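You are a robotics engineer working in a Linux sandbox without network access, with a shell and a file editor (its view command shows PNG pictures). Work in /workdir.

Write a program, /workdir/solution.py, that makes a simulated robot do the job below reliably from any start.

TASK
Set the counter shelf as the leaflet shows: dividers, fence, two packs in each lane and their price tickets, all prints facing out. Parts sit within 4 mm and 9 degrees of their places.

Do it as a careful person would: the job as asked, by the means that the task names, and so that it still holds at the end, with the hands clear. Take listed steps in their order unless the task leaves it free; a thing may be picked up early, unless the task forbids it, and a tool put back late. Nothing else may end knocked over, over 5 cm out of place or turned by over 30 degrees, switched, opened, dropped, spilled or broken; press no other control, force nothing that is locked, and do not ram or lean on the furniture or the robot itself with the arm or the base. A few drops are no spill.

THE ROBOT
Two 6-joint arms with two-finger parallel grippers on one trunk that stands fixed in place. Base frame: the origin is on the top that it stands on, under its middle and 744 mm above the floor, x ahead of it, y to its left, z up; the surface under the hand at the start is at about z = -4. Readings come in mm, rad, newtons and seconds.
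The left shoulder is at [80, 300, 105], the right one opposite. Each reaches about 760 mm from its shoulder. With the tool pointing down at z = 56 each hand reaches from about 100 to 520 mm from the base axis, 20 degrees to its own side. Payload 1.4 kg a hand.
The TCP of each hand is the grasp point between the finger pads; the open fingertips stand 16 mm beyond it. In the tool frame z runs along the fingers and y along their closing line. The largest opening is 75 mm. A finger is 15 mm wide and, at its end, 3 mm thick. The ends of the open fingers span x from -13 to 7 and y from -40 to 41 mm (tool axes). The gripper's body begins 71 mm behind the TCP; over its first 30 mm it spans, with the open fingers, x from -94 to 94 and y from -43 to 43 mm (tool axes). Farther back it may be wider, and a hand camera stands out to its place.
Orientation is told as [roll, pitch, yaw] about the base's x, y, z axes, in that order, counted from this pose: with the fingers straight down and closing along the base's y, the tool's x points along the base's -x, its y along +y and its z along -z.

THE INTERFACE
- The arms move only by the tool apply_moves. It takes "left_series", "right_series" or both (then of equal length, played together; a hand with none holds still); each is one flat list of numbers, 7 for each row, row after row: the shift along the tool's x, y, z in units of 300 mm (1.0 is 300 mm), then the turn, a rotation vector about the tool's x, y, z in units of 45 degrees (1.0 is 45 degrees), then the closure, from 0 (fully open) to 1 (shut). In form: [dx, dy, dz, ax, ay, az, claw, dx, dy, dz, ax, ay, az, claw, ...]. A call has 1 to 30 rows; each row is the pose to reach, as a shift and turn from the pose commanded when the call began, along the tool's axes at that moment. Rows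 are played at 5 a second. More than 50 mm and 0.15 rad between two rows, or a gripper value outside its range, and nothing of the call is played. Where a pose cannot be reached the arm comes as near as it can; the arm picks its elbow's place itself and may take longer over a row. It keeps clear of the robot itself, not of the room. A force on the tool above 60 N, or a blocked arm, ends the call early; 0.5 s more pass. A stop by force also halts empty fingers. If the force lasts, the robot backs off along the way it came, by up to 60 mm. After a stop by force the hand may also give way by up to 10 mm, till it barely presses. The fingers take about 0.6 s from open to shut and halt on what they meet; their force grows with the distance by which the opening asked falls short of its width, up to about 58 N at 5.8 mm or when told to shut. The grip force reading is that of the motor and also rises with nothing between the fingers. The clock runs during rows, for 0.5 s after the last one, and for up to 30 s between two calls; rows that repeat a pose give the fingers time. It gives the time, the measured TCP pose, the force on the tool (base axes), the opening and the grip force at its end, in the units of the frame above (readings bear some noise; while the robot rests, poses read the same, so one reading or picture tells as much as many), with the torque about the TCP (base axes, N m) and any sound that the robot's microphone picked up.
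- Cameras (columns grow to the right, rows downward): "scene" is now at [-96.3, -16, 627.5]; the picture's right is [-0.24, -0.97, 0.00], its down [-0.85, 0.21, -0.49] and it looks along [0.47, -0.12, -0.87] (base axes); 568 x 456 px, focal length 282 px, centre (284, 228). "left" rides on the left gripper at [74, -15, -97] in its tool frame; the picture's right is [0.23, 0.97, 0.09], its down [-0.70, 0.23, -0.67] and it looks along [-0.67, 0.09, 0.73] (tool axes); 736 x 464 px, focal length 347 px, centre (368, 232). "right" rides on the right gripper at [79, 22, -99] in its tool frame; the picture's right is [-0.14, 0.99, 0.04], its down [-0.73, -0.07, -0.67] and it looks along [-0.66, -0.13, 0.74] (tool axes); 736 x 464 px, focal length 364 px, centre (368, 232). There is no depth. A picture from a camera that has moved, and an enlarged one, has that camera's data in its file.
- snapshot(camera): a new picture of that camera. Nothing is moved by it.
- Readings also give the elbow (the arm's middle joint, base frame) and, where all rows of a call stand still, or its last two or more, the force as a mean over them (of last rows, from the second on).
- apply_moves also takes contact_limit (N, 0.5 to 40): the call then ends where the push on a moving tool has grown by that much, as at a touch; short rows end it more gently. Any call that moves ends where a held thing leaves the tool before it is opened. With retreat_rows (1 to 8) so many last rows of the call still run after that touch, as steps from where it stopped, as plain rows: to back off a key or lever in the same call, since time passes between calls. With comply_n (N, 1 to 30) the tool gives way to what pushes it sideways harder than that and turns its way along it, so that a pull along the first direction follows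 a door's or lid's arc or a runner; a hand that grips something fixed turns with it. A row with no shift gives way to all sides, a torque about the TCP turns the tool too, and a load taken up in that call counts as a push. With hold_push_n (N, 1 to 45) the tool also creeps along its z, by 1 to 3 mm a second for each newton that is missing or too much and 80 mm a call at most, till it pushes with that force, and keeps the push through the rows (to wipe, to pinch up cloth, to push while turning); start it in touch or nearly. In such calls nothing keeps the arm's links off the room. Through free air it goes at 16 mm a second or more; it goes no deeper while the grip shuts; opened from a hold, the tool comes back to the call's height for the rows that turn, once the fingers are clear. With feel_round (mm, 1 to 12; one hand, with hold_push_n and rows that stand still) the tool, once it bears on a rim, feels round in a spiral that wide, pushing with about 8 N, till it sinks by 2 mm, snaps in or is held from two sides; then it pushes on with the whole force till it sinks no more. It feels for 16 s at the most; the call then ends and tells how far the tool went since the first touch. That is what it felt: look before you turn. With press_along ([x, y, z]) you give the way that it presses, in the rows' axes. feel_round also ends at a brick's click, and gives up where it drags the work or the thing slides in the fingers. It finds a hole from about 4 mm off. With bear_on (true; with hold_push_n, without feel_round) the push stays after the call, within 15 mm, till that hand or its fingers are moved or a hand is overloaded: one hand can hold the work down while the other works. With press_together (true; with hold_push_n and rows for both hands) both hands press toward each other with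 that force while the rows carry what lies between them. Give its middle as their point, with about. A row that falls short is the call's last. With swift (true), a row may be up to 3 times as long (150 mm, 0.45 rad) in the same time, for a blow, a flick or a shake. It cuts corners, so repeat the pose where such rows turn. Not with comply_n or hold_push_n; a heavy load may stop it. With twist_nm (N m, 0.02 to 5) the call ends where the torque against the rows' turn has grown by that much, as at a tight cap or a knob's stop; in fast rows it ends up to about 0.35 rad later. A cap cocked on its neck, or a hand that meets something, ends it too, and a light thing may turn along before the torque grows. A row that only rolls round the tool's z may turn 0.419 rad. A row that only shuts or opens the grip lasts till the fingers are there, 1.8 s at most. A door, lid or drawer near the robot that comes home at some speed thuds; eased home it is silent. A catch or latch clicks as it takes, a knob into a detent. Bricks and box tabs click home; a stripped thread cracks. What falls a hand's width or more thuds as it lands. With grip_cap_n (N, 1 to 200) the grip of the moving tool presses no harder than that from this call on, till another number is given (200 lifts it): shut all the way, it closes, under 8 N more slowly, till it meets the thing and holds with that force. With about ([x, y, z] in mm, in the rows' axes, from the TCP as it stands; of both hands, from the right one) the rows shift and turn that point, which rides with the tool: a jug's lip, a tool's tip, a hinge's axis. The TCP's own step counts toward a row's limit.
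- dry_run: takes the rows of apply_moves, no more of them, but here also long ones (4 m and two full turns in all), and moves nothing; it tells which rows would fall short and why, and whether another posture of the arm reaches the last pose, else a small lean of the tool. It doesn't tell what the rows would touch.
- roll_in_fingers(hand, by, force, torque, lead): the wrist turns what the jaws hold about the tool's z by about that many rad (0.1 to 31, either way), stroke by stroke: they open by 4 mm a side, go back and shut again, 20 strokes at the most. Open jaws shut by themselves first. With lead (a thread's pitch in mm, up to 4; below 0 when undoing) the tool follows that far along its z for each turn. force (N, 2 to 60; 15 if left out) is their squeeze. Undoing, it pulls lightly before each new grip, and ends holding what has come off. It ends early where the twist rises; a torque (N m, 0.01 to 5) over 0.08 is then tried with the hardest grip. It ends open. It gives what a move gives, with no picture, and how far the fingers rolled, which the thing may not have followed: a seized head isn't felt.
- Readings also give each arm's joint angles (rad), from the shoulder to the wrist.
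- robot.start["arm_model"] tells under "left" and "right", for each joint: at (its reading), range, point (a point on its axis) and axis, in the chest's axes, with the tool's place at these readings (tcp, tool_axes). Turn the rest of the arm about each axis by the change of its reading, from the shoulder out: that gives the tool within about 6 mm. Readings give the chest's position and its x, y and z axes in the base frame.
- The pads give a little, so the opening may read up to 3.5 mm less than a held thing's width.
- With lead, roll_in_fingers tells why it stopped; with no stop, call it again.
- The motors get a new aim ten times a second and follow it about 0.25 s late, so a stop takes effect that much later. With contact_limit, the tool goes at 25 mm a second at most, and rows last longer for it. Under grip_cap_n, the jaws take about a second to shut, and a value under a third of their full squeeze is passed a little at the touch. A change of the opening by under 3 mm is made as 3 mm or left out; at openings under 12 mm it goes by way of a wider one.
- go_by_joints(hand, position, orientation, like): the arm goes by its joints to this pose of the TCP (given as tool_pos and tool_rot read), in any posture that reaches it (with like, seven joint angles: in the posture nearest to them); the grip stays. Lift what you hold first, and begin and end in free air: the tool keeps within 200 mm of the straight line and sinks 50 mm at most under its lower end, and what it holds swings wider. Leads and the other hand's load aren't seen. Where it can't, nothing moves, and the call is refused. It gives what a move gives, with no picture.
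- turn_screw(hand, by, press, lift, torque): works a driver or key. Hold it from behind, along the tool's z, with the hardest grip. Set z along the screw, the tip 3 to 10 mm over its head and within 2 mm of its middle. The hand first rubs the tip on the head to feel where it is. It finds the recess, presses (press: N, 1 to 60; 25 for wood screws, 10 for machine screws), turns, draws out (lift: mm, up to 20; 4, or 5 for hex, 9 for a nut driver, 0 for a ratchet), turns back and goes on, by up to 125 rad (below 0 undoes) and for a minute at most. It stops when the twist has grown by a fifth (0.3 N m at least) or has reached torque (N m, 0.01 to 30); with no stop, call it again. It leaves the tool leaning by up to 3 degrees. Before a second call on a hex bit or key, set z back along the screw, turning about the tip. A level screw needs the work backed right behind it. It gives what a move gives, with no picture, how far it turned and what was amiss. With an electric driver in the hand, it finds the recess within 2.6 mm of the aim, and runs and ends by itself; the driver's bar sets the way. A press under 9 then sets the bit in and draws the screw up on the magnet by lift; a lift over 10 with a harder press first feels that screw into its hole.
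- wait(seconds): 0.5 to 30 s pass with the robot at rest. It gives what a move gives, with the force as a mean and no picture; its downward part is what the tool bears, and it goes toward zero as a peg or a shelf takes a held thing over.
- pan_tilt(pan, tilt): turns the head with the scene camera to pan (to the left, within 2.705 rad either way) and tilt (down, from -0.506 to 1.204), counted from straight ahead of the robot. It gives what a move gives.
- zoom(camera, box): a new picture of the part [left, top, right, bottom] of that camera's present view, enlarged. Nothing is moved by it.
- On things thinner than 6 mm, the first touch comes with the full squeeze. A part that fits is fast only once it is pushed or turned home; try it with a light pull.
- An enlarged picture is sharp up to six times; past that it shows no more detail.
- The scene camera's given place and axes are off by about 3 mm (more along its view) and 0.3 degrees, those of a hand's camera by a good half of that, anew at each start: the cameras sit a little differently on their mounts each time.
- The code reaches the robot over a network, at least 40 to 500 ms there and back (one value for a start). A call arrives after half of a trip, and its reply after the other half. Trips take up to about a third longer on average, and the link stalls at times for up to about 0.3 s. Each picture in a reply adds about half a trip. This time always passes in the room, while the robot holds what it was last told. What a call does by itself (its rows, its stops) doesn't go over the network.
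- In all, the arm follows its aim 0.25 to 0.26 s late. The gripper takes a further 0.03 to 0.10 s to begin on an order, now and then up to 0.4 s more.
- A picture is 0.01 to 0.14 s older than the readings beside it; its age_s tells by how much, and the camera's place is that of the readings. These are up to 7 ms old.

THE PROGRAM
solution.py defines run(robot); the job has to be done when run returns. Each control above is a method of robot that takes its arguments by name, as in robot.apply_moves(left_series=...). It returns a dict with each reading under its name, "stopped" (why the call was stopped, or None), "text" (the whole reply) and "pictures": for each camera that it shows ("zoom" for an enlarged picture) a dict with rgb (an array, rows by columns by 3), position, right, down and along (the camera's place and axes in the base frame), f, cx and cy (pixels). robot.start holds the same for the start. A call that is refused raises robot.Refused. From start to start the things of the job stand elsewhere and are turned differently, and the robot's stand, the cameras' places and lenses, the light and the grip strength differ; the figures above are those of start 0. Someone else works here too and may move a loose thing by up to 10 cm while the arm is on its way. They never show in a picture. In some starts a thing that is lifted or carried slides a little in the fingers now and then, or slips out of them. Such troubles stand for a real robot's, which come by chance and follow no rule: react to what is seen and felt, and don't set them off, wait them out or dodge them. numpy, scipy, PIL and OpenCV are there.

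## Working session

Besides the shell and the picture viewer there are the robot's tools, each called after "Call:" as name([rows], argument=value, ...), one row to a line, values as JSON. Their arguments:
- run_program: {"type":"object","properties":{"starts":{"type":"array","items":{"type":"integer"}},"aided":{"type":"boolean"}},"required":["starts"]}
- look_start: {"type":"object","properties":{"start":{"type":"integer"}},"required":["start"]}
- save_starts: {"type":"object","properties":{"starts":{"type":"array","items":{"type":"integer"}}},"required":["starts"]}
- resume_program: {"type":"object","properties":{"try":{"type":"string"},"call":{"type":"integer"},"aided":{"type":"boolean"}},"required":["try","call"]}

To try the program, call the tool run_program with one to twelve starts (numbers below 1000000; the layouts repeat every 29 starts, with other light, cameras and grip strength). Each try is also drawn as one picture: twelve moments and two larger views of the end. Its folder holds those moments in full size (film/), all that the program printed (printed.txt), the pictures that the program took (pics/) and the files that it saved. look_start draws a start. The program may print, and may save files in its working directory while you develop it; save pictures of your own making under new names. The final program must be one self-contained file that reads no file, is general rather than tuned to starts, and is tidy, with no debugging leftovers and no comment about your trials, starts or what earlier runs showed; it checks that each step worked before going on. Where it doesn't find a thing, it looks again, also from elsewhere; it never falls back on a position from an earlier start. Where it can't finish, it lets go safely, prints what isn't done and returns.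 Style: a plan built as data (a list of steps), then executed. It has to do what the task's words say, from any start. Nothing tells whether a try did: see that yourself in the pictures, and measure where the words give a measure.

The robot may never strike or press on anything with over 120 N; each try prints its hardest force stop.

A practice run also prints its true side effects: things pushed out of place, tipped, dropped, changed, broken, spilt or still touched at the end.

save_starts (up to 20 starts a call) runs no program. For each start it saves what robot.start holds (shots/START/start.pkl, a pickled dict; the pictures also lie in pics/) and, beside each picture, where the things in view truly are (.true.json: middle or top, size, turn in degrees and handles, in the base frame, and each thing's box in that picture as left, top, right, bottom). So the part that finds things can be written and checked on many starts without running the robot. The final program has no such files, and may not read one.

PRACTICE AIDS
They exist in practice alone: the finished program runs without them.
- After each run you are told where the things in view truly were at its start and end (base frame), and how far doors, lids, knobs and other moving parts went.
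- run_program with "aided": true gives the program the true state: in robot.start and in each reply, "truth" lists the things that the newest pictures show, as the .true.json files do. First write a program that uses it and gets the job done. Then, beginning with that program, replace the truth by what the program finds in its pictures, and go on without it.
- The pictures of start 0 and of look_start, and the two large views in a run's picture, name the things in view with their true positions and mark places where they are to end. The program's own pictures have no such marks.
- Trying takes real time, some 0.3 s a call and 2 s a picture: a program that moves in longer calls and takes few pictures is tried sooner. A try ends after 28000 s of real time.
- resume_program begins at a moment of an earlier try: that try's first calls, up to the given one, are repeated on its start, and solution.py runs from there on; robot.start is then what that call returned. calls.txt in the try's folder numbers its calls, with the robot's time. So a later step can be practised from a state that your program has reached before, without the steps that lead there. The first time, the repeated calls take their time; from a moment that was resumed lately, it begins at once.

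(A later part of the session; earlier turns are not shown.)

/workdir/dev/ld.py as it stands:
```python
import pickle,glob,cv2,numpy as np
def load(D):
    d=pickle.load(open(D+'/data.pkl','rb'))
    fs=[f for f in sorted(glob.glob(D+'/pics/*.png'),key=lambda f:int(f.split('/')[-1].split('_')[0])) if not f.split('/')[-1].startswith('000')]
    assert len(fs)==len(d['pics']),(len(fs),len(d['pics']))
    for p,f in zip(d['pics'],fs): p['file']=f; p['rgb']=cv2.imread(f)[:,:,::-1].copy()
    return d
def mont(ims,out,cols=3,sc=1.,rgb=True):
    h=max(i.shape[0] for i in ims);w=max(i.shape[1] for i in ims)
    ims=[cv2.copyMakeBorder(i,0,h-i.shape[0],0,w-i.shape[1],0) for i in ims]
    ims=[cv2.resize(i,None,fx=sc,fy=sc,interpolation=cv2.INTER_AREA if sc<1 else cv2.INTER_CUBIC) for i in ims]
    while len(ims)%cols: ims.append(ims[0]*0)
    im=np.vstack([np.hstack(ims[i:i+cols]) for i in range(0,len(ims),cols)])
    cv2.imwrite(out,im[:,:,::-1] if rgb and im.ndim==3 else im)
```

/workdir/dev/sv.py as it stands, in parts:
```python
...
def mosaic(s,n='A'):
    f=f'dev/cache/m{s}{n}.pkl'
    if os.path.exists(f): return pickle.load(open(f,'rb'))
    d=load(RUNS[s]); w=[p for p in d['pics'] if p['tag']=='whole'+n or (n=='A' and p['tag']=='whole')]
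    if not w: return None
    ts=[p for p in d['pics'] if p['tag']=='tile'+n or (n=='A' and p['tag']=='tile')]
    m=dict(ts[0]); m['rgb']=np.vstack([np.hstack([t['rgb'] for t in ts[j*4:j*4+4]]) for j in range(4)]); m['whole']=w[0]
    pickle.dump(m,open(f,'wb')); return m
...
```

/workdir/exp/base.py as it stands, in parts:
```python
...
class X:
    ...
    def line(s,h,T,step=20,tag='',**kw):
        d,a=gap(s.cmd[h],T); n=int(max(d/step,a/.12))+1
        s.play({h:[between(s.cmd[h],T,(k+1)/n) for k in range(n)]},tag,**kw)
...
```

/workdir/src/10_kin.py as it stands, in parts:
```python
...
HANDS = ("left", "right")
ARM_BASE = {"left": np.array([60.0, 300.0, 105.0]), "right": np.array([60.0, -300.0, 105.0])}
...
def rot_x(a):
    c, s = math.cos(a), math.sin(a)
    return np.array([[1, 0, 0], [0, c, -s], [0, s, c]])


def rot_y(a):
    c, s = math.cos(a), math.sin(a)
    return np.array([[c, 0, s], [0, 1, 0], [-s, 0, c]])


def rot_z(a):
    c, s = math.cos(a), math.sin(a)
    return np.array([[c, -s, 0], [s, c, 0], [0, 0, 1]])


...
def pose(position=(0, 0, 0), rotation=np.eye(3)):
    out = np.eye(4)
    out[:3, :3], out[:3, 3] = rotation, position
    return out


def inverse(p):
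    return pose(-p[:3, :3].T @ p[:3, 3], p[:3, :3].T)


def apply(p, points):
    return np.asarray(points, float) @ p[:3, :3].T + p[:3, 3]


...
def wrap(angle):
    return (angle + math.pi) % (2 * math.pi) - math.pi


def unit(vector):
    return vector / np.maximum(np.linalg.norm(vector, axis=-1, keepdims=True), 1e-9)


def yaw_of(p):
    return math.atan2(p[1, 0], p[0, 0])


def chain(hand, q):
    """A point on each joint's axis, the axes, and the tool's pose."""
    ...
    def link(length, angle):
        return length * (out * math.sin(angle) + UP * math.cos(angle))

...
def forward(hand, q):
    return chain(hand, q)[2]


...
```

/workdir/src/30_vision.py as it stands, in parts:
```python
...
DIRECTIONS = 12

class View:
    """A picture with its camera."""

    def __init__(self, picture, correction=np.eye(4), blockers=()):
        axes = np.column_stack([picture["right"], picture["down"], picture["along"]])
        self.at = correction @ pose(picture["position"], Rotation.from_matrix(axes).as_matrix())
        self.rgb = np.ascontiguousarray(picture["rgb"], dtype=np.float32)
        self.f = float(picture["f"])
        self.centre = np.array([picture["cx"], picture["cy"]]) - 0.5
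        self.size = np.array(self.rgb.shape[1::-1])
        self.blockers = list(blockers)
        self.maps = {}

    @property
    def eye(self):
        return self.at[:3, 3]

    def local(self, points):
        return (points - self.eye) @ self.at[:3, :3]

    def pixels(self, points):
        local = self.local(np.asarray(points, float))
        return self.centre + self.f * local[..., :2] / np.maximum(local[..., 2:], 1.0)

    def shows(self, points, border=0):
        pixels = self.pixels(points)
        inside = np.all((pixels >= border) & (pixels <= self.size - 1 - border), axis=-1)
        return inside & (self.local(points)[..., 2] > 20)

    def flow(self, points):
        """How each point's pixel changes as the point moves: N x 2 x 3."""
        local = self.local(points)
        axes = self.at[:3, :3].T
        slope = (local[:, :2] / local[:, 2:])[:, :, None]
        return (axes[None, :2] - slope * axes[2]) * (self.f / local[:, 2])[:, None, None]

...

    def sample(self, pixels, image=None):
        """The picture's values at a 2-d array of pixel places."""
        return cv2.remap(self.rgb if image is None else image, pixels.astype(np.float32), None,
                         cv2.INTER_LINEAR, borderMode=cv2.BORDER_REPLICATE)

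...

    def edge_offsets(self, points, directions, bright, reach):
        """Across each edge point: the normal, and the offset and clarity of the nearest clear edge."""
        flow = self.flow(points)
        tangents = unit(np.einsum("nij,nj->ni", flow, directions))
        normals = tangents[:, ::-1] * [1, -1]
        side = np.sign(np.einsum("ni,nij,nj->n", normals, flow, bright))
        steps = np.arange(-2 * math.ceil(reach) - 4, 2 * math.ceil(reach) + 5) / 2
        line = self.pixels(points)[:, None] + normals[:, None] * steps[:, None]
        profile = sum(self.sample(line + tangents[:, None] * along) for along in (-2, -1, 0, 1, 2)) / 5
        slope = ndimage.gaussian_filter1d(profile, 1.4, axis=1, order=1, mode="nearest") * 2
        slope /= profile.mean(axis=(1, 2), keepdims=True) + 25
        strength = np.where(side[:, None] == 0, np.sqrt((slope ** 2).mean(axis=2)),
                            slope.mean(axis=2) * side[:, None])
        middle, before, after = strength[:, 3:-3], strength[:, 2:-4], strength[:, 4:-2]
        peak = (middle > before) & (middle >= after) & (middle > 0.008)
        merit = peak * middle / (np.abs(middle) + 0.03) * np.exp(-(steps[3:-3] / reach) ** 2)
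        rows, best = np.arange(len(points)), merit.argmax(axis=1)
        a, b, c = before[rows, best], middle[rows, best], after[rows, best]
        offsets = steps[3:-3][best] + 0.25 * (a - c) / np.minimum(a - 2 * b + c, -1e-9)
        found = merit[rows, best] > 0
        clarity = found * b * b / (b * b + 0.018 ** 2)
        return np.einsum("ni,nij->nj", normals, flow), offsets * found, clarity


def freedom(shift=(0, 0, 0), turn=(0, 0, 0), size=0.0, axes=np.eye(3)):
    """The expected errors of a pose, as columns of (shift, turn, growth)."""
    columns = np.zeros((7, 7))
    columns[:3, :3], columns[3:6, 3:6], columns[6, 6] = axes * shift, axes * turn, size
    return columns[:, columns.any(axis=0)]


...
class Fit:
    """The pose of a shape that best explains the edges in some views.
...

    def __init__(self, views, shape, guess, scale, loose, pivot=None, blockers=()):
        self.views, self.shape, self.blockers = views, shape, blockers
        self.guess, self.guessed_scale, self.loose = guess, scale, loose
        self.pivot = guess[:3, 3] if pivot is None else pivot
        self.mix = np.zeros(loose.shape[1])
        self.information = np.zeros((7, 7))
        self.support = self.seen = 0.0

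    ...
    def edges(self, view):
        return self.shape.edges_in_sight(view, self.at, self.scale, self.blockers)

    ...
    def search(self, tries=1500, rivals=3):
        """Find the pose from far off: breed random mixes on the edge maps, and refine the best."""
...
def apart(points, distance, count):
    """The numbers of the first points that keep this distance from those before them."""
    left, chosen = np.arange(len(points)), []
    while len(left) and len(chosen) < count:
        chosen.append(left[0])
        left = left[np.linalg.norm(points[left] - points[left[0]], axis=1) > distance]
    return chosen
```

View /workdir/v/a.png

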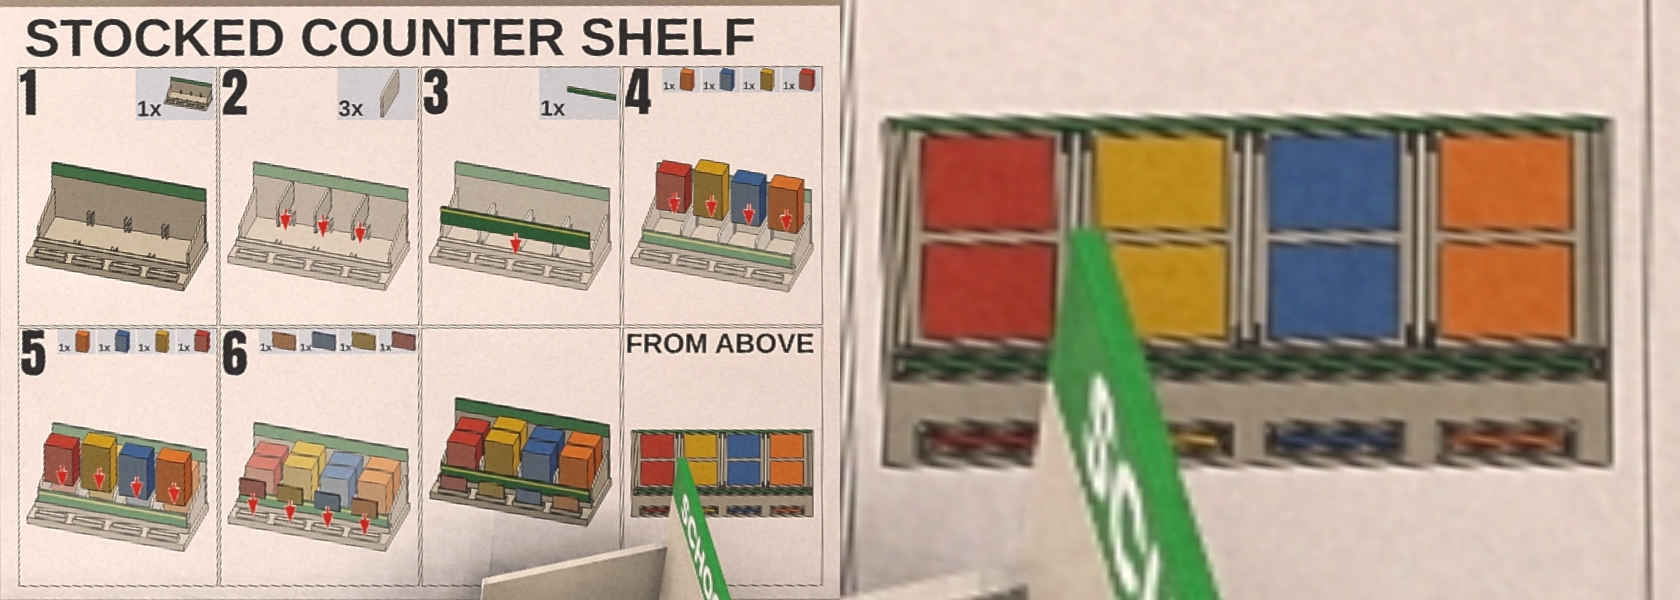

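```bash
cd /workdir && mkdir -p dev/old && cp src/*.py dev/old/ && cat > src/20_shapes.py <<'E'


# ---------------------------------------------------------------------------
# Boxes and shapes
# ---------------------------------------------------------------------------

SIGNS = np.array([(a, b, c) for a in (-1, 1) for b in (-1, 1) for c in (-1, 1)], float)


class Boxes:
    """Oriented boxes: their centres, their axes (as columns) and their half sizes."""

    def __init__(self, centres=(), axes=(), halves=()):
        self.centres, self.halves = np.reshape(centres, (-1, 3)), np.reshape(halves, (-1, 3))
        self.axes = np.reshape(axes, (-1, 3, 3))

    def __len__(self):
        return len(self.centres)

    def __getitem__(self, which):
        return Boxes(self.centres[which], self.axes[which], self.halves[which])

    def __add__(self, other):
        return joined([self, other])

    def placed(self, at, scale=1.0):
        """The boxes at a pose, or at each pose of a stack in turn."""
        at = np.reshape(at, (-1, 1, 4, 4))
        centres = (at[..., :3, :3] @ (self.centres * scale)[..., None])[..., 0] + at[..., :3, 3]
        return Boxes(centres, at[..., :3, :3] @ self.axes, np.tile(self.halves * scale, (len(at), 1)))

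    def grown(self, by):
        return Boxes(self.centres, self.axes, self.halves + by)

    def corners(self):
        return self.centres[:, None] + np.einsum("nij,nkj->nki", self.axes, SIGNS * self.halves[:, None])

    def hide(self, eye, points):
        """Whether the line of sight from the eye to each point passes through each box."""
        start = np.einsum("ni,nij->jn", eye - self.centres, self.axes)
        enter, leave = 0.0, 1.0
        for k in range(3):
            rate = 1 / ((points - eye) @ self.axes[:, :, k].T + 1e-9)
            middle, half = -start[k] * rate, self.halves[:, k] * np.abs(rate)
            enter, leave = np.maximum(enter, middle - half), np.minimum(leave, middle + half)
        return enter < leave

    def clearance(self, other, enough):
        """How far each box is from the nearest of the others, up to `enough`; below 0 it overlaps."""
        spans = [np.einsum("nij,nj->ni", np.abs(each.axes), each.halves) for each in (self, other)]
        near = True
        for k in range(3):
            near &= (np.abs(self.centres[:, k, None] - other.centres[:, k])
                     < spans[0][:, k, None] + spans[1][:, k] + enough)
        mine, theirs = np.nonzero(near)
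        a, b = self.axes[mine].transpose(0, 2, 1), other.axes[theirs].transpose(0, 2, 1)
        ways = np.concatenate([a, b, unit(np.cross(a[:, :, None], b[:, None]).reshape(-1, 9, 3) + 1e-6)], axis=1)
        apart_by = (np.abs(ways @ (self.centres[mine] - other.centres[theirs])[..., None])
                    - np.abs(ways @ self.axes[mine]) @ self.halves[mine][..., None]
                    - np.abs(ways @ other.axes[theirs]) @ other.halves[theirs][..., None])
        out = np.full(len(self), float(enough))
        np.minimum.at(out, mine, apart_by.max(axis=(1, 2), initial=-1e9))
        return out


def joined(sets):
    sets = [Boxes(), *sets]
    return Boxes(*(np.concatenate([getattr(each, name) for each in sets]) for name in ("centres", "axes", "halves")))


def boxes(*spans):
    """Boxes from their ranges in x, y and z."""
    spans = np.array(spans, float)
    return Boxes(spans.mean(axis=2), [np.eye(3)] * len(spans), np.ptp(spans, axis=2) / 2)


class Shape:
    """A body of boxes, and points along the edges that show in a picture.

    Each row has the point, the edge's direction, the direction in which the picture is
    brighter (zero if unknown), the normal of a face that must be in sight (or zero), and
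    the number of a box that does not hide it.
    """

    def __init__(self, body=Boxes(), rows=np.zeros((0, 13)), spacing=2.5):
        self.body, self.rows, self.spacing = body, rows, spacing

    def edge(self, a, b, bright=(0, 0, 0), facing=(0, 0, 0), within=-1):
        a, b = np.array(a, float), np.array(b, float)
        count = max(2, round(np.linalg.norm(b - a) / self.spacing))
        shares = (np.arange(count)[:, None] + 0.5) / count
        rest = np.tile([*unit(b - a), *bright, *facing, within], (count, 1))
        self.rows = np.vstack([self.rows, np.hstack([a + shares * (b - a), rest])])

    def in_sight(self, view, at, scale=1.0, blockers=Boxes(), border=3):
        """The rows that this view shows, in the world's frame."""
        rows = self.rows.copy()
        rows[:, :3] = apply(at, rows[:, :3] * scale)
        rows[:, 3:12] = (rows[:, 3:12].reshape(-1, 3) @ at[:3, :3].T).reshape(-1, 9)
        facing = np.einsum("ij,ij->i", rows[:, 9:12], unit(view.eye - rows[:, :3]))
        rows = rows[(facing >= 0.15 * rows[:, 9:12].any(axis=1)) & view.shows(rows[:, :3], border)]
        own = self.body.placed(at, scale).grown(-0.05).hide(view.eye, rows[:, :3])
        rows = rows[~(own & (rows[:, 12:] != np.arange(len(self.body)))).any(axis=1)]
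        return rows[view.sees(rows[:, :3], blockers, border)]
E
cat > src/22_things.py <<'E'


# ---------------------------------------------------------------------------
# The things of the job
# ---------------------------------------------------------------------------
# Sizes are in mm at scale 1. Seen from its front, a thing's x runs to the right, y away
# and z up. A part's origin is its middle; the shelf's and the leaflet's lie on the table.

COLOURS = ("red", "orange", "yellow", "blue")
PACK_HEIGHT = {"red": 78, "orange": 90, "yellow": 94, "blue": 86}
PLATE_SIZE = {"divider": (84, 4, 46), "fence": (270, 4, 34), "ticket": (46, 4, 34), "sign": (126, 3, 111)}
LANE_PITCH, SHELF_FLOOR, SHELF_TOP, RACK_FLOOR, RACK_TOP = 68.0, 15.0, 128.0, 6.0, 19.0
DIVIDER_Y, FENCE_Y, TICKET_Y, BACK_ROW_Y, FRONT_ROW_Y = 22.0, -28.6, -59.1, 43.5, 0.5
LEAFLET_LEAN = math.radians(30)


def shelf_shape():
    shape = Shape(boxes([(-142.8, 142.8), (-69, 69), (3, SHELF_FLOOR)],
                        [(-139.5, 139.5), (65, 68.7), (SHELF_FLOOR, SHELF_TOP)]), spacing=3.5)

    def slot(x, y, half, top):
        shape.body += boxes([(x - half - 4.2, x + half + 4.2), (y - 6.6, y + 6.6), (SHELF_FLOOR, top)])
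        own = len(shape.body) - 1
        for out, z, bright, lean, within in ((4.2, top, -1, 0, -1), (1.75, top, 1, 0, own), (0, top - 3.2, 1, 1, own)):
            a, b = half + out, 2.4 + out
            for side in (-1, 1):
                shape.edge((x - a, y + side * b, z), (x + a, y + side * b, z), (0, side * bright, lean),
                           (0, -0.8 * side * lean, 0.6 * lean), within)
                shape.edge((x + side * a, y - b, z), (x + side * a, y + b, z), (side * bright, 0, lean),
                           (-0.8 * side * lean, 0, 0.6 * lean), within)

    slot(0, FENCE_Y, 135.8, 28.1)
    for lane in range(4):
        slot((lane - 1.5) * LANE_PITCH, TICKET_Y, 23.6, 25.1)
    shape.edge((-142.8, -69, SHELF_FLOOR), (142.8, -69, SHELF_FLOOR), (0, 1, 0), (0, -1, 0))
    for y in (65, 68.7):
        for z in (104.7, SHELF_TOP):
            shape.edge((-139.5, y, z), (139.5, y, z))
    for side in (-1, 1):
        shape.edge((-142.8, side * 69, 3), (142.8, side * 69, 3))
        for z in (3, SHELF_FLOOR):
            shape.edge((side * 142.8, -69, z), (side * 142.8, 69, z))
        for y in (65, 68.7):
            shape.edge((side * 139.5, y, 75), (side * 139.5, y, SHELF_TOP))
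        shape.body += boxes([(side * 134, side * 138), (-21.9, 65), (SHELF_FLOOR, 50)])
        shape.body += boxes([(-2, 2), (0, 84), (-25, 0)]).placed(pose((side * 136, -21.9, 50), rot_x(0.28)))
        for x, bright in ((134, side), (138, -side)):
            shape.edge((side * x, -21.9, 50), (side * x, 65, 75), (bright, 0, 0))
            shape.edge((side * x, -21.9, 28), (side * x, -21.9, 50))
    for x in (-LANE_PITCH, 0, LANE_PITCH):
        shape.body += boxes([(x - 4.5, x + 4.5), (56, 65), (SHELF_FLOOR, 43)],
                            [(x - 4.5, x + 4.5), (-21, -11), (SHELF_FLOOR, 28)])
    return shape


def leaflet_shape():
    shape = Shape(boxes([(-210, 210), (0.5, 3), (0, 300)]), spacing=6.0)
    for x in (-210, 210):
        shape.edge((x, 0, 0), (x, 0, 300))
    for x in (-201, -100.5, 0, 100.5, 201):
        shape.edge((x, 0, 7), (x, 0, 269.5))
    for half, z in ((210, 0), (201, 138.5), (201, 269.5), (210, 300)):
        shape.edge((-half, 0, z), (half, 0, z))
    return shape


def box_shape(size, rounding=0.0):
    half = np.array(size) / 2
    shape = Shape(Boxes((0, 0, 0), np.eye(3), half))
    for corner in SIGNS * half:
        for k in np.flatnonzero((corner < 0) & (half > rounding)):
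            way = np.eye(3)[k]
            shape.edge(corner + way * rounding, corner + way * (size[k] - rounding))
    return shape


class Thing:
    def __init__(self, kind, colour=None, at=None, scale=1.0):
        self.kind, self.colour, self.at, self.scale = kind, colour, at, scale
        if kind in ("shelf", "leaflet"):
            self.shape = shelf_shape() if kind == "shelf" else leaflet_shape()
        else:
            self.shape = box_shape(PLATE_SIZE.get(kind) or (52, 38, PACK_HEIGHT[colour]), 7.0 * (kind == "divider"))

    def __str__(self):
        return f"{self.colour} {self.kind}" if self.colour in COLOURS else self.kind

    @property
    def half(self):
        return self.shape.body.halves[0] * self.scale

    def body(self, at=None):
        return self.shape.body.placed(self.at if at is None else at, self.scale)


def bodies(things, but=()):
    return joined(thing.body() for thing in things if thing.at is not None and thing not in but)
E
cat > src/24_body.py <<'E'


# ---------------------------------------------------------------------------
# The robot's own body
# ---------------------------------------------------------------------------

FULL_OPENING = 75.0
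# Slices of a finger from its tip on: range in z, back edge in x, thickness.
FINGER = (((9, 16), -10, 3), ((2, 9), -16, 4), ((-6, 2), -23, 5), ((-14, -6), -30, 6.5), ((-22, -14), -37, 10),
          ((-30, -22), -43, 14), ((-39, -30), -50, 18), ((-50, -39), -72, 23), ((-64, -50), -94, 24))
POLE = (boxes([(-46, 70), (-58, 58), (-20, 15)])
        + boxes([(-25, 25), (-25, 25), (0, 560)]).placed(pose((12, 0, 0), rot_y(-0.233))))


def gripper_body(opening, camera=None):
    """The gripper in the tool's frame; with the camera's place, also the camera on its stalk."""
    half = opening / 2
    spans = [[(back, 7), (side * half, side * (half + thick)), z] for z, back, thick in FINGER for side in (-1, 1)]
    spans += [[(-94, 8), (-43, 43), (-88, -64)], [(-94, 8), (-half - 24, half + 24), (-76, -64)],
              [(-75, -13), (-31, 31), (-200, -88)]]
    if camera is not None:
        spans += [[(c - 17, c + 17) for c in camera + (8, 0, -8)],
                  [(-13, camera[0]), (min(0, camera[1]) - 7, max(0, camera[1]) + 7), (camera[2] - 18, camera[2])]]
    return boxes(*spans)


def stand_body(hand):
    return boxes([(-40, 40), (-102, 102), (-125, -85)], [(-48, 48), (-48, 48), (-85, -35)]).placed(pose(ARM_BASE[hand]))


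LINKS = (boxes([(-30, 55), (-50, 50), (-45, 35)]),
         boxes([(-30, 30), (-30, 30), (30, 230)], [(-36, 36), (-42, 42), (228, 300)]),
         boxes([(-90, 0), (-42, 42), (-25, 90)], [(-88, -32), (-28, 28), (90, 215)],
               [(-93, -27), (-40, 40), (212, 278)]),
         boxes([(-122, -30), (-33, 33), (30, 107)]))


def arm_body(hand, postures):
    """The links of an arm, without the gripper, in each of these postures."""
    frames = []
    for q in np.reshape(postures, (-1, 6)):
        joints, plane = chain(hand, q)[0], rot_z(q[0])
        frames.append([pose(joints[k], plane @ rot_y(q[1:k + 1].sum())) for k in range(4)])
    return joined(link.placed(np.array(frames)[:, k]) for k, link in enumerate(LINKS))
E
python - <<'E'
s=open('/workdir/src/30_vision.py').read()
s='\n\n'+s
s=s.replace("correction=np.eye(4), blockers=()):","correction=np.eye(4), blockers=Boxes()):").replace("self.blockers = list(blockers)","self.blockers = blockers")
s=s.replace('''    def flow(self, points):''','''    def sees(self, points, blockers=Boxes(), border=0):
        return self.shows(points, border) & ~(self.blockers + blockers).hide(self.eye, points).any(axis=1)

    def flow(self, points):''')
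s=s.replace("pivot=None, blockers=()):","pivot=None, blockers=Boxes()):")
s=s.replace("return self.shape.edges_in_sight(view, self.at, self.scale, self.blockers)","rows = self.shape.in_sight(view, self.at, self.scale, self.blockers)\n        return rows[:, :3], rows[:, 3:6], rows[:, 6:9]")
open('/workdir/src/30_vision.py','w').write(s)
s=open('/workdir/src/10_kin.py').read(); open('/workdir/src/10_kin.py','w').write('\n\n'+s)
E
cat >> dev/lib.py <<'E'
def wire(view,B,im,col=(255,0,255),k=1):
    for c in B.corners():
        if view.local(c)[:,2].min()<10: continue
        u=((view.pixels(c)+.5)*k-.5)*16
        for i in range(8):
            for b in (1,2,4):
                if not i&b: cv2.line(im,tuple(map(int,u[i])),tuple(map(int,u[i|b])),col,1,cv2.LINE_AA,4)
    return im
def img(view,k=1): return cv2.resize(view.rgb.clip(0,255).astype(np.uint8),None,fx=k,fy=k,interpolation=cv2.INTER_CUBIC if k>1 else cv2.INTER_AREA)
def qread(r,h):
    j=r[h+'_joint angles']; g=1 if h=='left' else -1
    return np.array([-g*j[0],j[1],j[3],j[4],g*(j[5]-math.pi/2),g*j[6]])
E
cat > dev/o6.py <<'E'
from sv import *
ims=[]
for s in (14,8):
    st=pickle.load(open(f'shots/{s}/start.pkl','rb')); v=View(st['pictures']['scene']); im=img(v,1.5); cams={}
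    for h in HANDS:
        q=qread(st,h); T=forward(h,q); cams[h]=cam=apply(inverse(T),st['pictures'][h]['position'])
        wire(v,arm_body(h,q)+stand_body(h)+POLE,im,k=1.5); wire(v,gripper_body(75,cam).placed(T),im,(0,255,0),1.5)
    ims.append(im)
m=mosaic(17); v=View(m['whole']); im=img(v,1.5)
for h in HANDS: wire(v,arm_body(h,m['q'][h])+stand_body(h),im,k=1.5)
ims.append(im)
v=View(st['pictures']['right']); ims.append(wire(v,gripper_body(75).placed(T),img(v,1.15),(0,255,0),1.15))
mont(ims,'v/a.png',2,1)
E
python dev/o6.py
```

```text
(no output)
```

View /workdir/v/a.png

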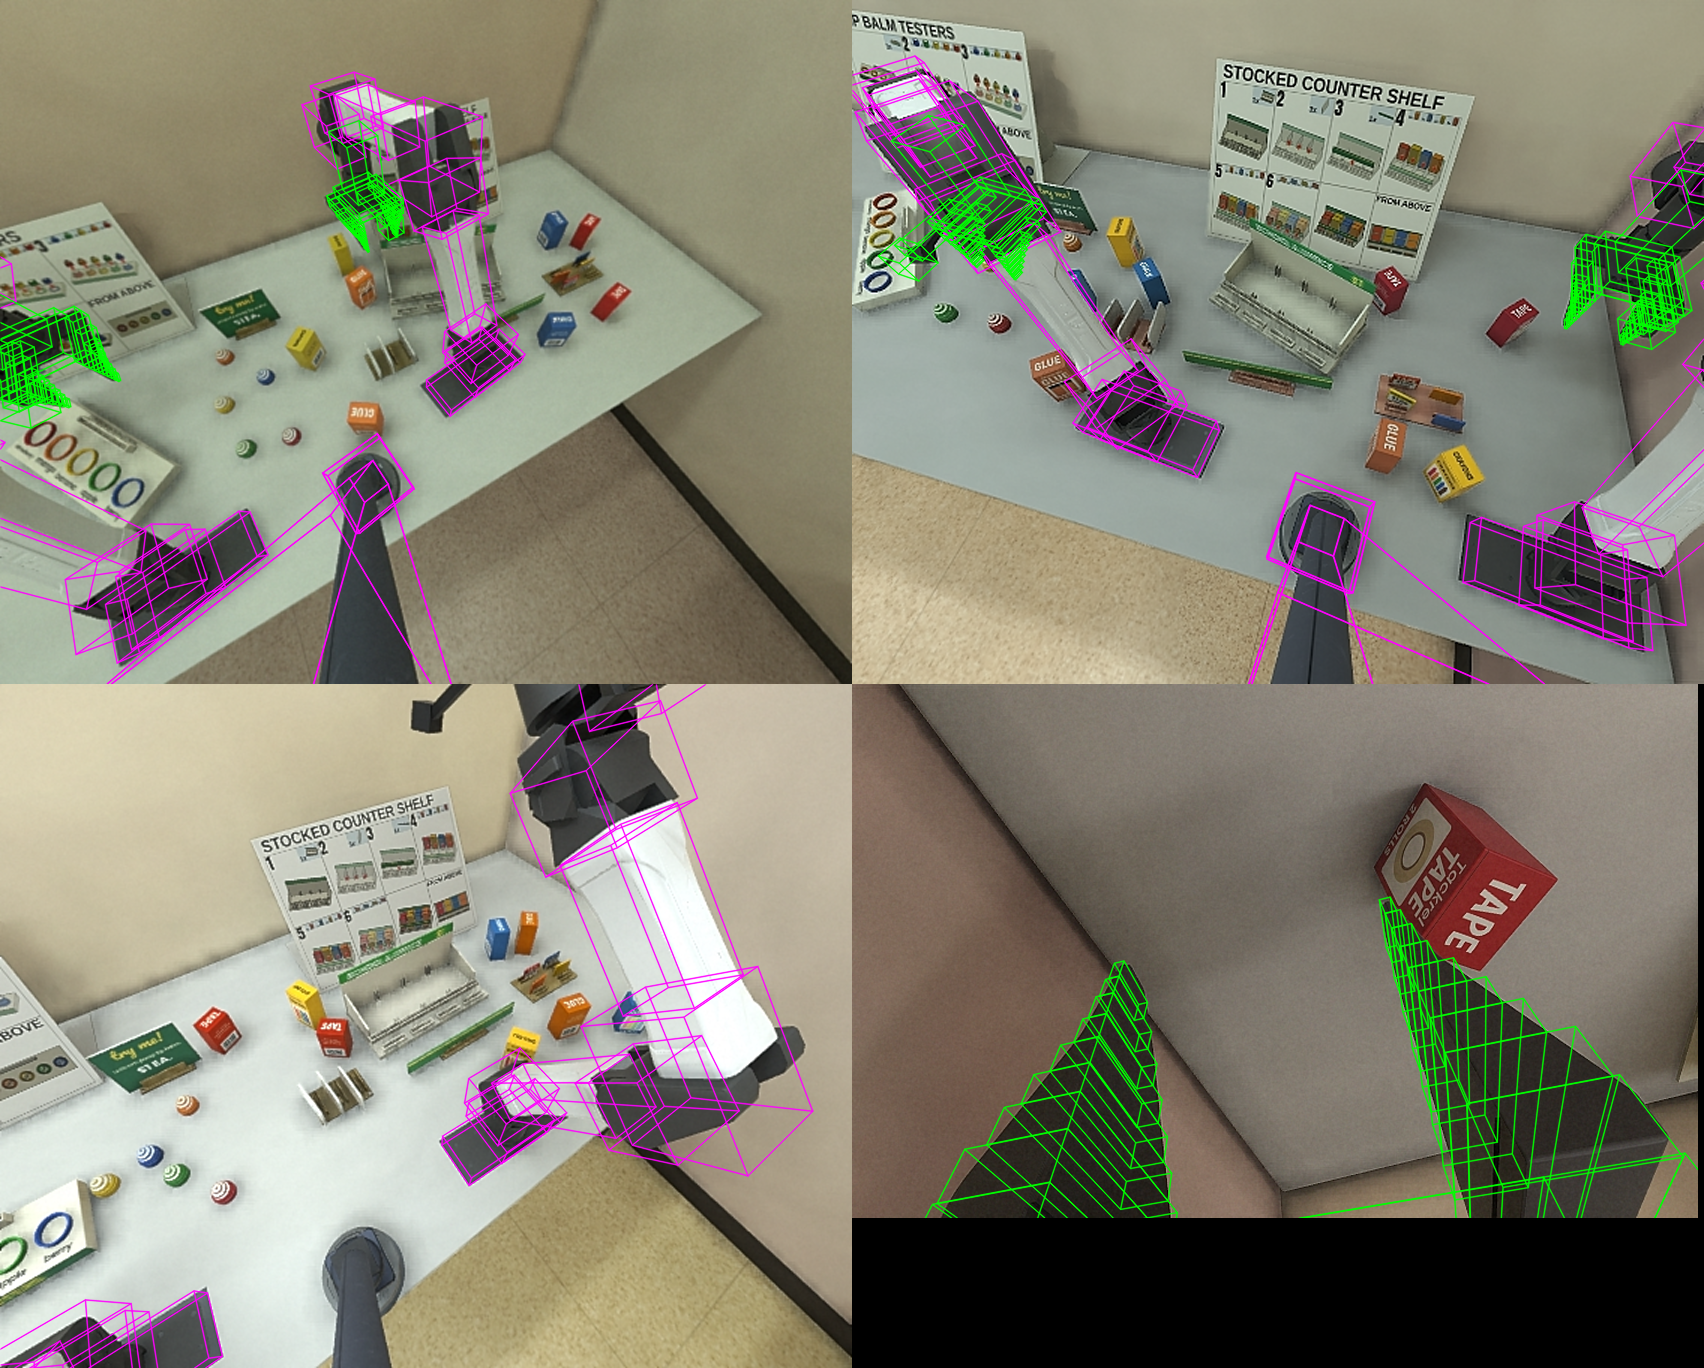

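```bash
cd /workdir && sed -i 's/boxes(\[(-25, 25), (-25, 25), (0, 560)\])/boxes([(-17, 17), (-17, 17), (0, 560)])/; s/\[(-40, 40), (-102, 102), (-125, -85)\], \[(-48, 48), (-48, 48), (-85, -35)\]/[(-40, 40), (-102, 102), (-125, -88)], [(-42, 42), (-42, 42), (-88, -35)]/; s/(-30, 55), (-50, 50), (-45, 35)/(-30, 55), (-45, 45), (-45, 35)/' src/24_body.py && python - <<'E'
s=open('/workdir/src/30_vision.py').read()
a=s.index("class View:"); b=s.index("    @property\n    def eye")
s=s[:a]+'''class View:
    """A picture with its camera, and the parts of the robot that stand in its way."""

    def __init__(self, picture, at=None, blockers=Boxes()):
        self.at = camera_pose(picture) if at is None else at
        self.rgb = np.ascontiguousarray(picture["rgb"], dtype=np.uint8)
        self.f = float(picture["f"])
        self.centre = np.array([picture["cx"], picture["cy"]]) - 0.5
        self.size = np.array(self.rgb.shape[1::-1])
        self.blockers = blockers
        self.white = np.full(3, 150.0)

'''+s[b:]
s=s.replace("class View:",'''def camera_pose(picture):
    axes = np.column_stack([picture["right"], picture["down"], picture["along"]])
    return pose(picture["position"], Rotation.from_matrix(axes).as_matrix())


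class View:''')
a=s.index("    def sample("); b=s.index("    def edge_offsets(")
s=s[:a]+'''    def sample(self, pixels):
        """The picture's colours at a 2-d array of pixel places."""
        return cv2.remap(self.rgb, pixels.astype(np.float32), None, cv2.INTER_LINEAR,
                         borderMode=cv2.BORDER_REPLICATE).astype(np.float32)

    def balance(self, points):
        """Take the colour seen at most of these points as white."""
        if len(points) > 20:
            self.white = np.median(self.sample(self.pixels(points)[None])[0], axis=0) + 1

    def tint(self, points):
        """Hue (degrees, -60 to 300), saturation and brightness at these points."""
        if not len(points):
            return np.zeros((3, 0))
        pixels = self.pixels(points).reshape(len(points), -1, 2)
        rgb = sum(self.sample(pixels + 0.5 * corner[1:]) for corner in SIGNS[:4]) / (4 * self.white)
        hue, saturation, brightness = cv2.split(cv2.cvtColor(rgb.astype(np.float32), cv2.COLOR_RGB2HSV))
        return np.reshape([(hue + 60) % 360 - 60, saturation, brightness], (3, *points.shape[:-1]))

    @cached_property
    def edge_maps(self):
        """For each edge direction, each pixel's distance (quarter pixels) from an edge that runs so."""
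        xx = yy = xy = 0
        for channel in cv2.split(self.rgb):
            smooth = np.log(cv2.GaussianBlur(channel.astype(np.float32), (0, 0), 1.0) + 25)
            dx, dy = cv2.Sobel(smooth, cv2.CV_32F, 1, 0), cv2.Sobel(smooth, cv2.CV_32F, 0, 1)
            xx, yy, xy = xx + dx * dx, yy + dy * dy, xy + dx * dy
        angle, strength = 0.5 * np.arctan2(2 * xy, xx - yy), np.sqrt((xx + yy) / 3) * 1000
        floor = max(60.0, 2.2 * float(np.median(strength[::3, ::3])))
        rows, columns = np.nonzero(cv2.Canny((strength * np.cos(angle)).astype(np.int16),
                                             (strength * np.sin(angle)).astype(np.int16),
                                             floor, 1.5 * floor, L2gradient=True))
        maps = np.ones((DIRECTIONS, *angle.shape), np.uint8)
        for k, layer in enumerate(maps):
            layer[rows, columns] = np.cos(2 * (angle[rows, columns] - k * math.pi / DIRECTIONS)) < 0.8
            layer[:] = np.minimum(4 * cv2.distanceTransform(layer, cv2.DIST_L2, 3).clip(0, 64) + 0.5, 255)
        return maps

    def nearness(self, pixels, tangents, reach):
        """How near (0 to 1) each pixel is to an edge along its tangent; 0 outside the picture."""
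        kind = np.rint(np.arctan2(tangents[..., 0], -tangents[..., 1]) * DIRECTIONS / math.pi).astype(int)
        index = np.rint(pixels).astype(int)
        column, row = np.clip(index[..., 0], 0, self.size[0] - 1), np.clip(index[..., 1], 0, self.size[1] - 1)
        near = np.maximum(0.0, 1 - (self.edge_maps[kind % DIRECTIONS, row, column] / (4.0 * reach)) ** 2)
        return near * (column == index[..., 0]) * (row == index[..., 1])

'''+s[b:]
open('/workdir/src/30_vision.py','w').write(s)
E
cat > src/00_head.py <<'E'
"""Set up the counter shelf as its leaflet shows: dividers, fence, packs and price tickets."""

import itertools
import math
import time
from dataclasses import dataclass
from functools import cached_property

import cv2
import numpy as np
from scipy import ndimage
from scipy.spatial.transform import Rotation
E
cat > src/40_survey.py <<'E'


# ---------------------------------------------------------------------------
# Finding things in the scene camera's view
# ---------------------------------------------------------------------------
# The world's frame is the scene camera's, scaled so that the table lies at TABLE.
# Each arm finds out through its own camera how that frame lies to its joints.

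TABLE = 0.0
CELL = 2.0
GRID = np.stack(np.meshgrid(np.arange(-160, 800, CELL), np.arange(-1040, 840, CELL), indexing="ij"), axis=-1)
GREEN = (140.0, 35.0, 0.35)


def level(z, every=1):
    """The grid's points at this height."""
    flat = GRID[::every, ::every]
    return np.concatenate([flat, np.full_like(flat[..., :1], z)], axis=-1)


def has_colour(tint, colour):
    hue, tolerance, saturation = colour
    return (np.abs(tint[0] - hue) < tolerance) & (tint[1] > saturation) & (tint[2] > 0.12)


def find_colours(view):
    """Hue, tolerance and least saturation of each article's colour: the four commonest strong hues."""
    points = level(TABLE + 60)
    hue, saturation, brightness = view.tint(points)
    strong = (saturation > 0.55) & (brightness > 0.4) & view.shows(points)
    hues = np.arange(-60, 300)
    weights = (saturation * np.minimum(brightness, 1.0))[strong] ** 4
    counts = ndimage.gaussian_filter1d(np.histogram(hue[strong], 360, (-60.5, 299.5), weights=weights)[0], 1.5)
    merit = dict(zip(hues, np.log(counts + 1e-3)))
    warm = max((three for three in itertools.product(range(-15, 17), range(13, 36), range(36, 60))
                if 14 <= three[1] - three[0] <= 28 and three[2] - three[1] >= 9),
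               key=lambda three: sum(merit[each] for each in three))
    colours = {"green": GREEN}
    for name, peak in zip(COLOURS, (*warm, max(range(200, 235), key=merit.get))):
        own = saturation[strong & (np.abs(hue - peak) < 3)]
        usual = np.percentile(own, 75) if len(own) else 0.6
        colours[name] = (float(peak), 12.0 if name == "blue" else 6.5, 0.72 * usual)
    return colours


def blot(mask, view, z, body):
    """Clear the cells of the level z that the view sees in line with these boxes."""
    mask = mask.astype(np.uint8)
    for corners in body.corners():
        rays = corners - view.eye
        cells = (view.eye + rays * (z - view.eye[2]) / np.minimum(rays[:, 2:], -30.0))[:, :2] - GRID[0, 0]
        cv2.fillConvexPoly(mask, cv2.convexHull(np.rint(cells[:, ::-1] / CELL).astype(np.int32)), 0)
    return mask > 0


def sweep(view, thing, z, top, mask, count, least=0.6):
    """The likeliest upright poses at height z at which the points `top` of the thing fall on the mask."""
    middle = top.mean(axis=0)
    top = (top - middle) * thing.scale
    fill = np.ones((2 * int(np.abs(top[:, 1]).max() / CELL / 2) + 3,) * 2)
    cells = np.argwhere(cv2.morphologyEx(mask.astype(np.uint8), cv2.MORPH_CLOSE, fill))
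    rows = thing.shape.rows[np.random.default_rng(0).permutation(len(thing.shape.rows))[:100]]
    padded = np.pad(mask, 80)
    places = (cells + 80) @ (padded.shape[1], 1)
    period = 2 * math.pi if thing.kind == "shelf" else math.pi
    found = [np.zeros((0, 5))]
    for yaw in np.arange(0, period, 2.5 / np.abs(top).max()):
        turn = rot_z(yaw)
        steps = np.rint((top @ turn.T)[:, :2] / CELL).astype(int) @ (padded.shape[1], 1)
        cover = padded.ravel()[places[:, None] + steps].mean(axis=1)
        spots = np.insert(GRID[0, 0] + CELL * cells[cover >= least] - (turn @ middle)[:2] * thing.scale, 2, z, axis=1)
        cover = cover[cover >= least]
        for some, kept in ((rows[:30], 100), (rows, 30)):
            points = spots[:, None] + some[:, :3] * thing.scale @ turn.T
            pixels = view.pixels(points)
            merit = view.nearness(pixels, view.pixels(points + some[:, 3:6] @ turn.T) - pixels, 3.5).mean(axis=1) * cover
            best = np.argsort(-merit)[:kept]
            spots, cover, merit = spots[best], cover[best], merit[best]
        found.append(np.column_stack([spots, np.full(len(spots), yaw), merit]))
    found = np.vstack(found)
    found = found[np.argsort(-found[:, 4])]
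    phase, arm = found[:, 3] * 2 * math.pi / period, 0.4 * np.abs(top).max()
    marks = np.column_stack([found[:, :2], arm * np.cos(phase), arm * np.sin(phase)])
    return [pose(each[:3], rot_z(each[3])) for each in found[apart(marks, 0.35 * np.abs(top).max(), count)]]


def top_outline(thing):
    """Points just inside the rim of the thing's top."""
    if thing.kind == "shelf":
        return np.array([(x, 66.8, SHELF_TOP) for x in np.linspace(-135, 135, 16)])
    x, y, z = thing.shape.body.halves[0] - (2, 2, 0)
    return np.array([(a, b, z) for a in np.linspace(-x, x, 8) for b in (-y, y)])
E
cat > dev/s1.py <<'E'
from sv import *
def sview(s,n='A'):
    m=mosaic(s,n)
    if m is None: return None
    B=POLE+joined(arm_body(h,m['q'][h]).grown(5)+stand_body(h) for h in HANDS)
    v=View(m,blockers=B); p=level(TABLE,10)[8:30,30:72].reshape(-1,3); v.balance(p[v.sees(p)]); v.whole=View(m['whole'],blockers=B); v.whole.white=v.white
    return v
def tw(v,s,t):
    "truth in world frame"
    z=TRUTH[s][0]['foot_top_z'][0]; g=(v.eye[2]-TABLE)/(v.eye[2]-z); c=np.array(t['centre'],float)
    if 'counter' in t['name']: c[2]=z
    return pose(v.eye+(c-v.eye)*g,rot_z(math.radians(t['yaw']+90*('divider' in t['name'])))),g
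if __name__=='__main__':
  for s in range(29):
    v=sview(s); t0=time.time(); C=find_colours(v); v.edge_maps; t1=time.time()
    R=[]
    for k in (.95,1.01,1.07):
        th=Thing('shelf',scale=k); P=level(TABLE+(SHELF_TOP-2)*k); m=has_colour(v.tint(P),GREEN)&v.shows(P)
        for T in sweep(v,th,TABLE,top_outline(th),ndimage.binary_dilation(m),2):
            R.append(Fit([v],th.shape,T,k,freedom((4,4,0),(0,0,.02),.025)).search(600,2))
    R.sort(key=lambda f:-f.support); f=R[0]; T,g=tw(v,s,TRUTH[s][0])
    print(s,[(int(C[c][0]),round(float(C[c][2]),2)) for c in COLOURS],np.round([r.support for r in R],2),(f.at-T)[:2,3].round(1),round(math.degrees(wrap(yaw_of(f.at)-yaw_of(T))),1),round(f.scale/g*285.6-TRUTH[s][0]['size'][0],1),round(t1-t0,1),round(time.time()-t1,1))
E
python dev/s1.py
```

```text
0 [(2, 0.55), (25, 0.59), (45, 0.6), (213, 0.47)] [0.82 0.55 0.51 0.3  0.29 0.25] [ 6.6 -4.2] 0.4 -0.2 0.7 1.0
1 [(12, 0.63), (30, 0.64), (51, 0.54), (221, 0.46)] [0.86 0.86 0.86 0.29 0.28 0.26] [3.6 0. ] -0.3 0.3 0.6 1.2
2 [(-7, 0.57), (19, 0.6), (43, 0.63), (212, 0.51)] [0.83 0.83 0.64 0.53 0.26 0.23] [ 0.4 -0.9] 0.5 0.1 0.6 1.3
3 [(-8, 0.51), (19, 0.54), (46, 0.66), (215, 0.52)] [0.93 0.93 0.93 0.39 0.28 0.26] [1.8 3.1] -0.2 -4.5 0.7 1.4
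4 [(4, 0.53), (25, 0.56), (49, 0.54), (215, 0.45)] [0.79 0.79 0.35 0.23 0.23 0.22] [ 7.8 -3.4] -0.3 1.1 0.7 1.2
5 [(10, 0.64), (29, 0.67), (42, 0.63), (212, 0.48)] [0.92 0.92 0.36 0.28 0.26 0.24] [2.1 4.3] -0.3 1.5 0.6 1.4
6 [(11, 0.57), (30, 0.62), (46, 0.5), (217, 0.45)] [0.95 0.95 0.82 0.39 0.31 0.22] [1.3 7.5] -0.1 1.2 0.6 1.3
7 [(-6, 0.57), (19, 0.57), (48, 0.65), (217, 0.5)] [0.93 0.93 0.49 0.4  0.39 0.28] [2.6 2.3] 0.3 -1.4 0.7 1.4
8 [(-5, 0.5), (18, 0.46), (43, 0.59), (213, 0.48)] [0.94 0.34 0.3  0.27 0.27 0.24] [1.9 0.7] -0.2 -1.6 0.7 1.3
9 [(8, 0.61), (27, 0.58), (40, 0.54), (210, 0.46)] [0.94 0.94 0.38 0.33 0.32 0.3 ] [-4.4  6.3] -0.3 -2.2 0.7 1.4
10 [(9, 0.54), (28, 0.55), (46, 0.57), (215, 0.46)] [0.94 0.88 0.36 0.34 0.32 0.31] [-0.8 -0.5] 0.0 1.3 0.6 1.2
11 [(14, 0.67), (31, 0.68), (45, 0.62), (214, 0.5)] [0.93 0.93 0.78 0.4  0.39 0.38] [4.1 2.8] -0.5 2.2 0.7 1.4
12 [(2, 0.54), (24, 0.6), (48, 0.65), (218, 0.5)] [0.93 0.45 0.43 0.3  0.25 0.24] [-4.6 -4.9] -0.1 -1.7 0.6 1.1
13 [(4, 0.57), (25, 0.63), (51, 0.57), (221, 0.47)] [0.88 0.73 0.71 0.63 0.61 0.26] [0.5 0.7] 0.2 2.1 0.6 0.9
14 [(-3, 0.49), (24, 0.57), (49, 0.56), (219, 0.44)] [0.91 0.91 0.47 0.45 0.4  0.34] [5.2 3.5] -0.1 -0.3 0.5 1.0
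15 [(10, 0.63), (28, 0.65), (43, 0.52), (211, 0.45)] [0.93 0.93 0.49 0.48 0.48 0.37] [ 6.3 -4.2] -0.4 1.2 0.6 1.3
16 [(16, 0.64), (32, 0.7), (49, 0.71), (220, 0.51)] [0.94 0.53 0.33 0.31 0.3  0.27] [ 2.9 -2. ] 0.1 0.3 0.6 1.4
17 [(10, 0.63), (29, 0.7), (44, 0.59), (213, 0.47)] [0.93 0.93 0.46 0.46 0.4  0.33] [ 5.2 -4.9] -0.4 3.3 0.5 1.2
18 [(7, 0.58), (27, 0.65), (44, 0.6), (215, 0.49)] [0.92 0.92 0.44 0.44 0.42 0.39] [ 2.9 -4.4] 0.0 -2.3 0.5 1.2
19 [(-9, 0.49), (18, 0.49), (50, 0.63), (220, 0.47)] [0.91 0.91 0.45 0.27 0.26 0.23] [2.8 3.1] 0.3 2.8 0.6 1.3
20 [(-3, 0.5), (23, 0.54), (50, 0.58), (218, 0.47)] [0.93 0.93 0.41 0.4  0.29 0.28] [-2.4  3. ] -0.3 -3.3 0.6 1.4
21 [(9, 0.55), (28, 0.57), (47, 0.53), (215, 0.44)] [0.94 0.94 0.38 0.36 0.34 0.28] [2.3 3.8] -0.2 -1.4 0.6 1.2
22 [(-3, 0.48), (21, 0.51), (43, 0.52), (213, 0.45)] [0.94 0.79 0.41 0.34 0.3  0.27] [ 0.  -5.9] 0.7 -1.7 0.6 1.3
23 [(7, 0.62), (27, 0.64), (53, 0.62), (221, 0.51)] [0.94 0.94 0.31 0.31 0.28 0.27] [1.9 0.5] -0.2 -1.5 0.6 1.4
24 [(6, 0.6), (26, 0.61), (49, 0.62), (219, 0.5)] [0.92 0.92 0.92 0.41 0.39 0.3 ] [-1.1 -1.3] -0.6 -0.3 0.6 1.5
25 [(8, 0.59), (27, 0.6), (44, 0.54), (212, 0.49)] [0.91 0.91 0.91 0.41 0.41 0.35] [-7.2 -1.8] -0.2 -4.2 0.6 1.1
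26 [(13, 0.61), (31, 0.65), (49, 0.61), (218, 0.49)] [0.93 0.93 0.93 0.31 0.3  0.29] [-5.   3.8] -0.2 -2.6 0.6 1.1
27 [(-6, 0.54), (21, 0.6), (53, 0.64), (219, 0.49)] [0.88 0.88 0.4  0.31 0.27 0.27] [6.6 4.4] -0.6 -0.6 0.6 1.3
28 [(4, 0.53), (26, 0.6), (46, 0.62), (215, 0.46)] [0.8  0.8  0.8  0.47 0.45 0.29] [-5.6 -0.9] 0.3 -1.2 0.6 1.1
```

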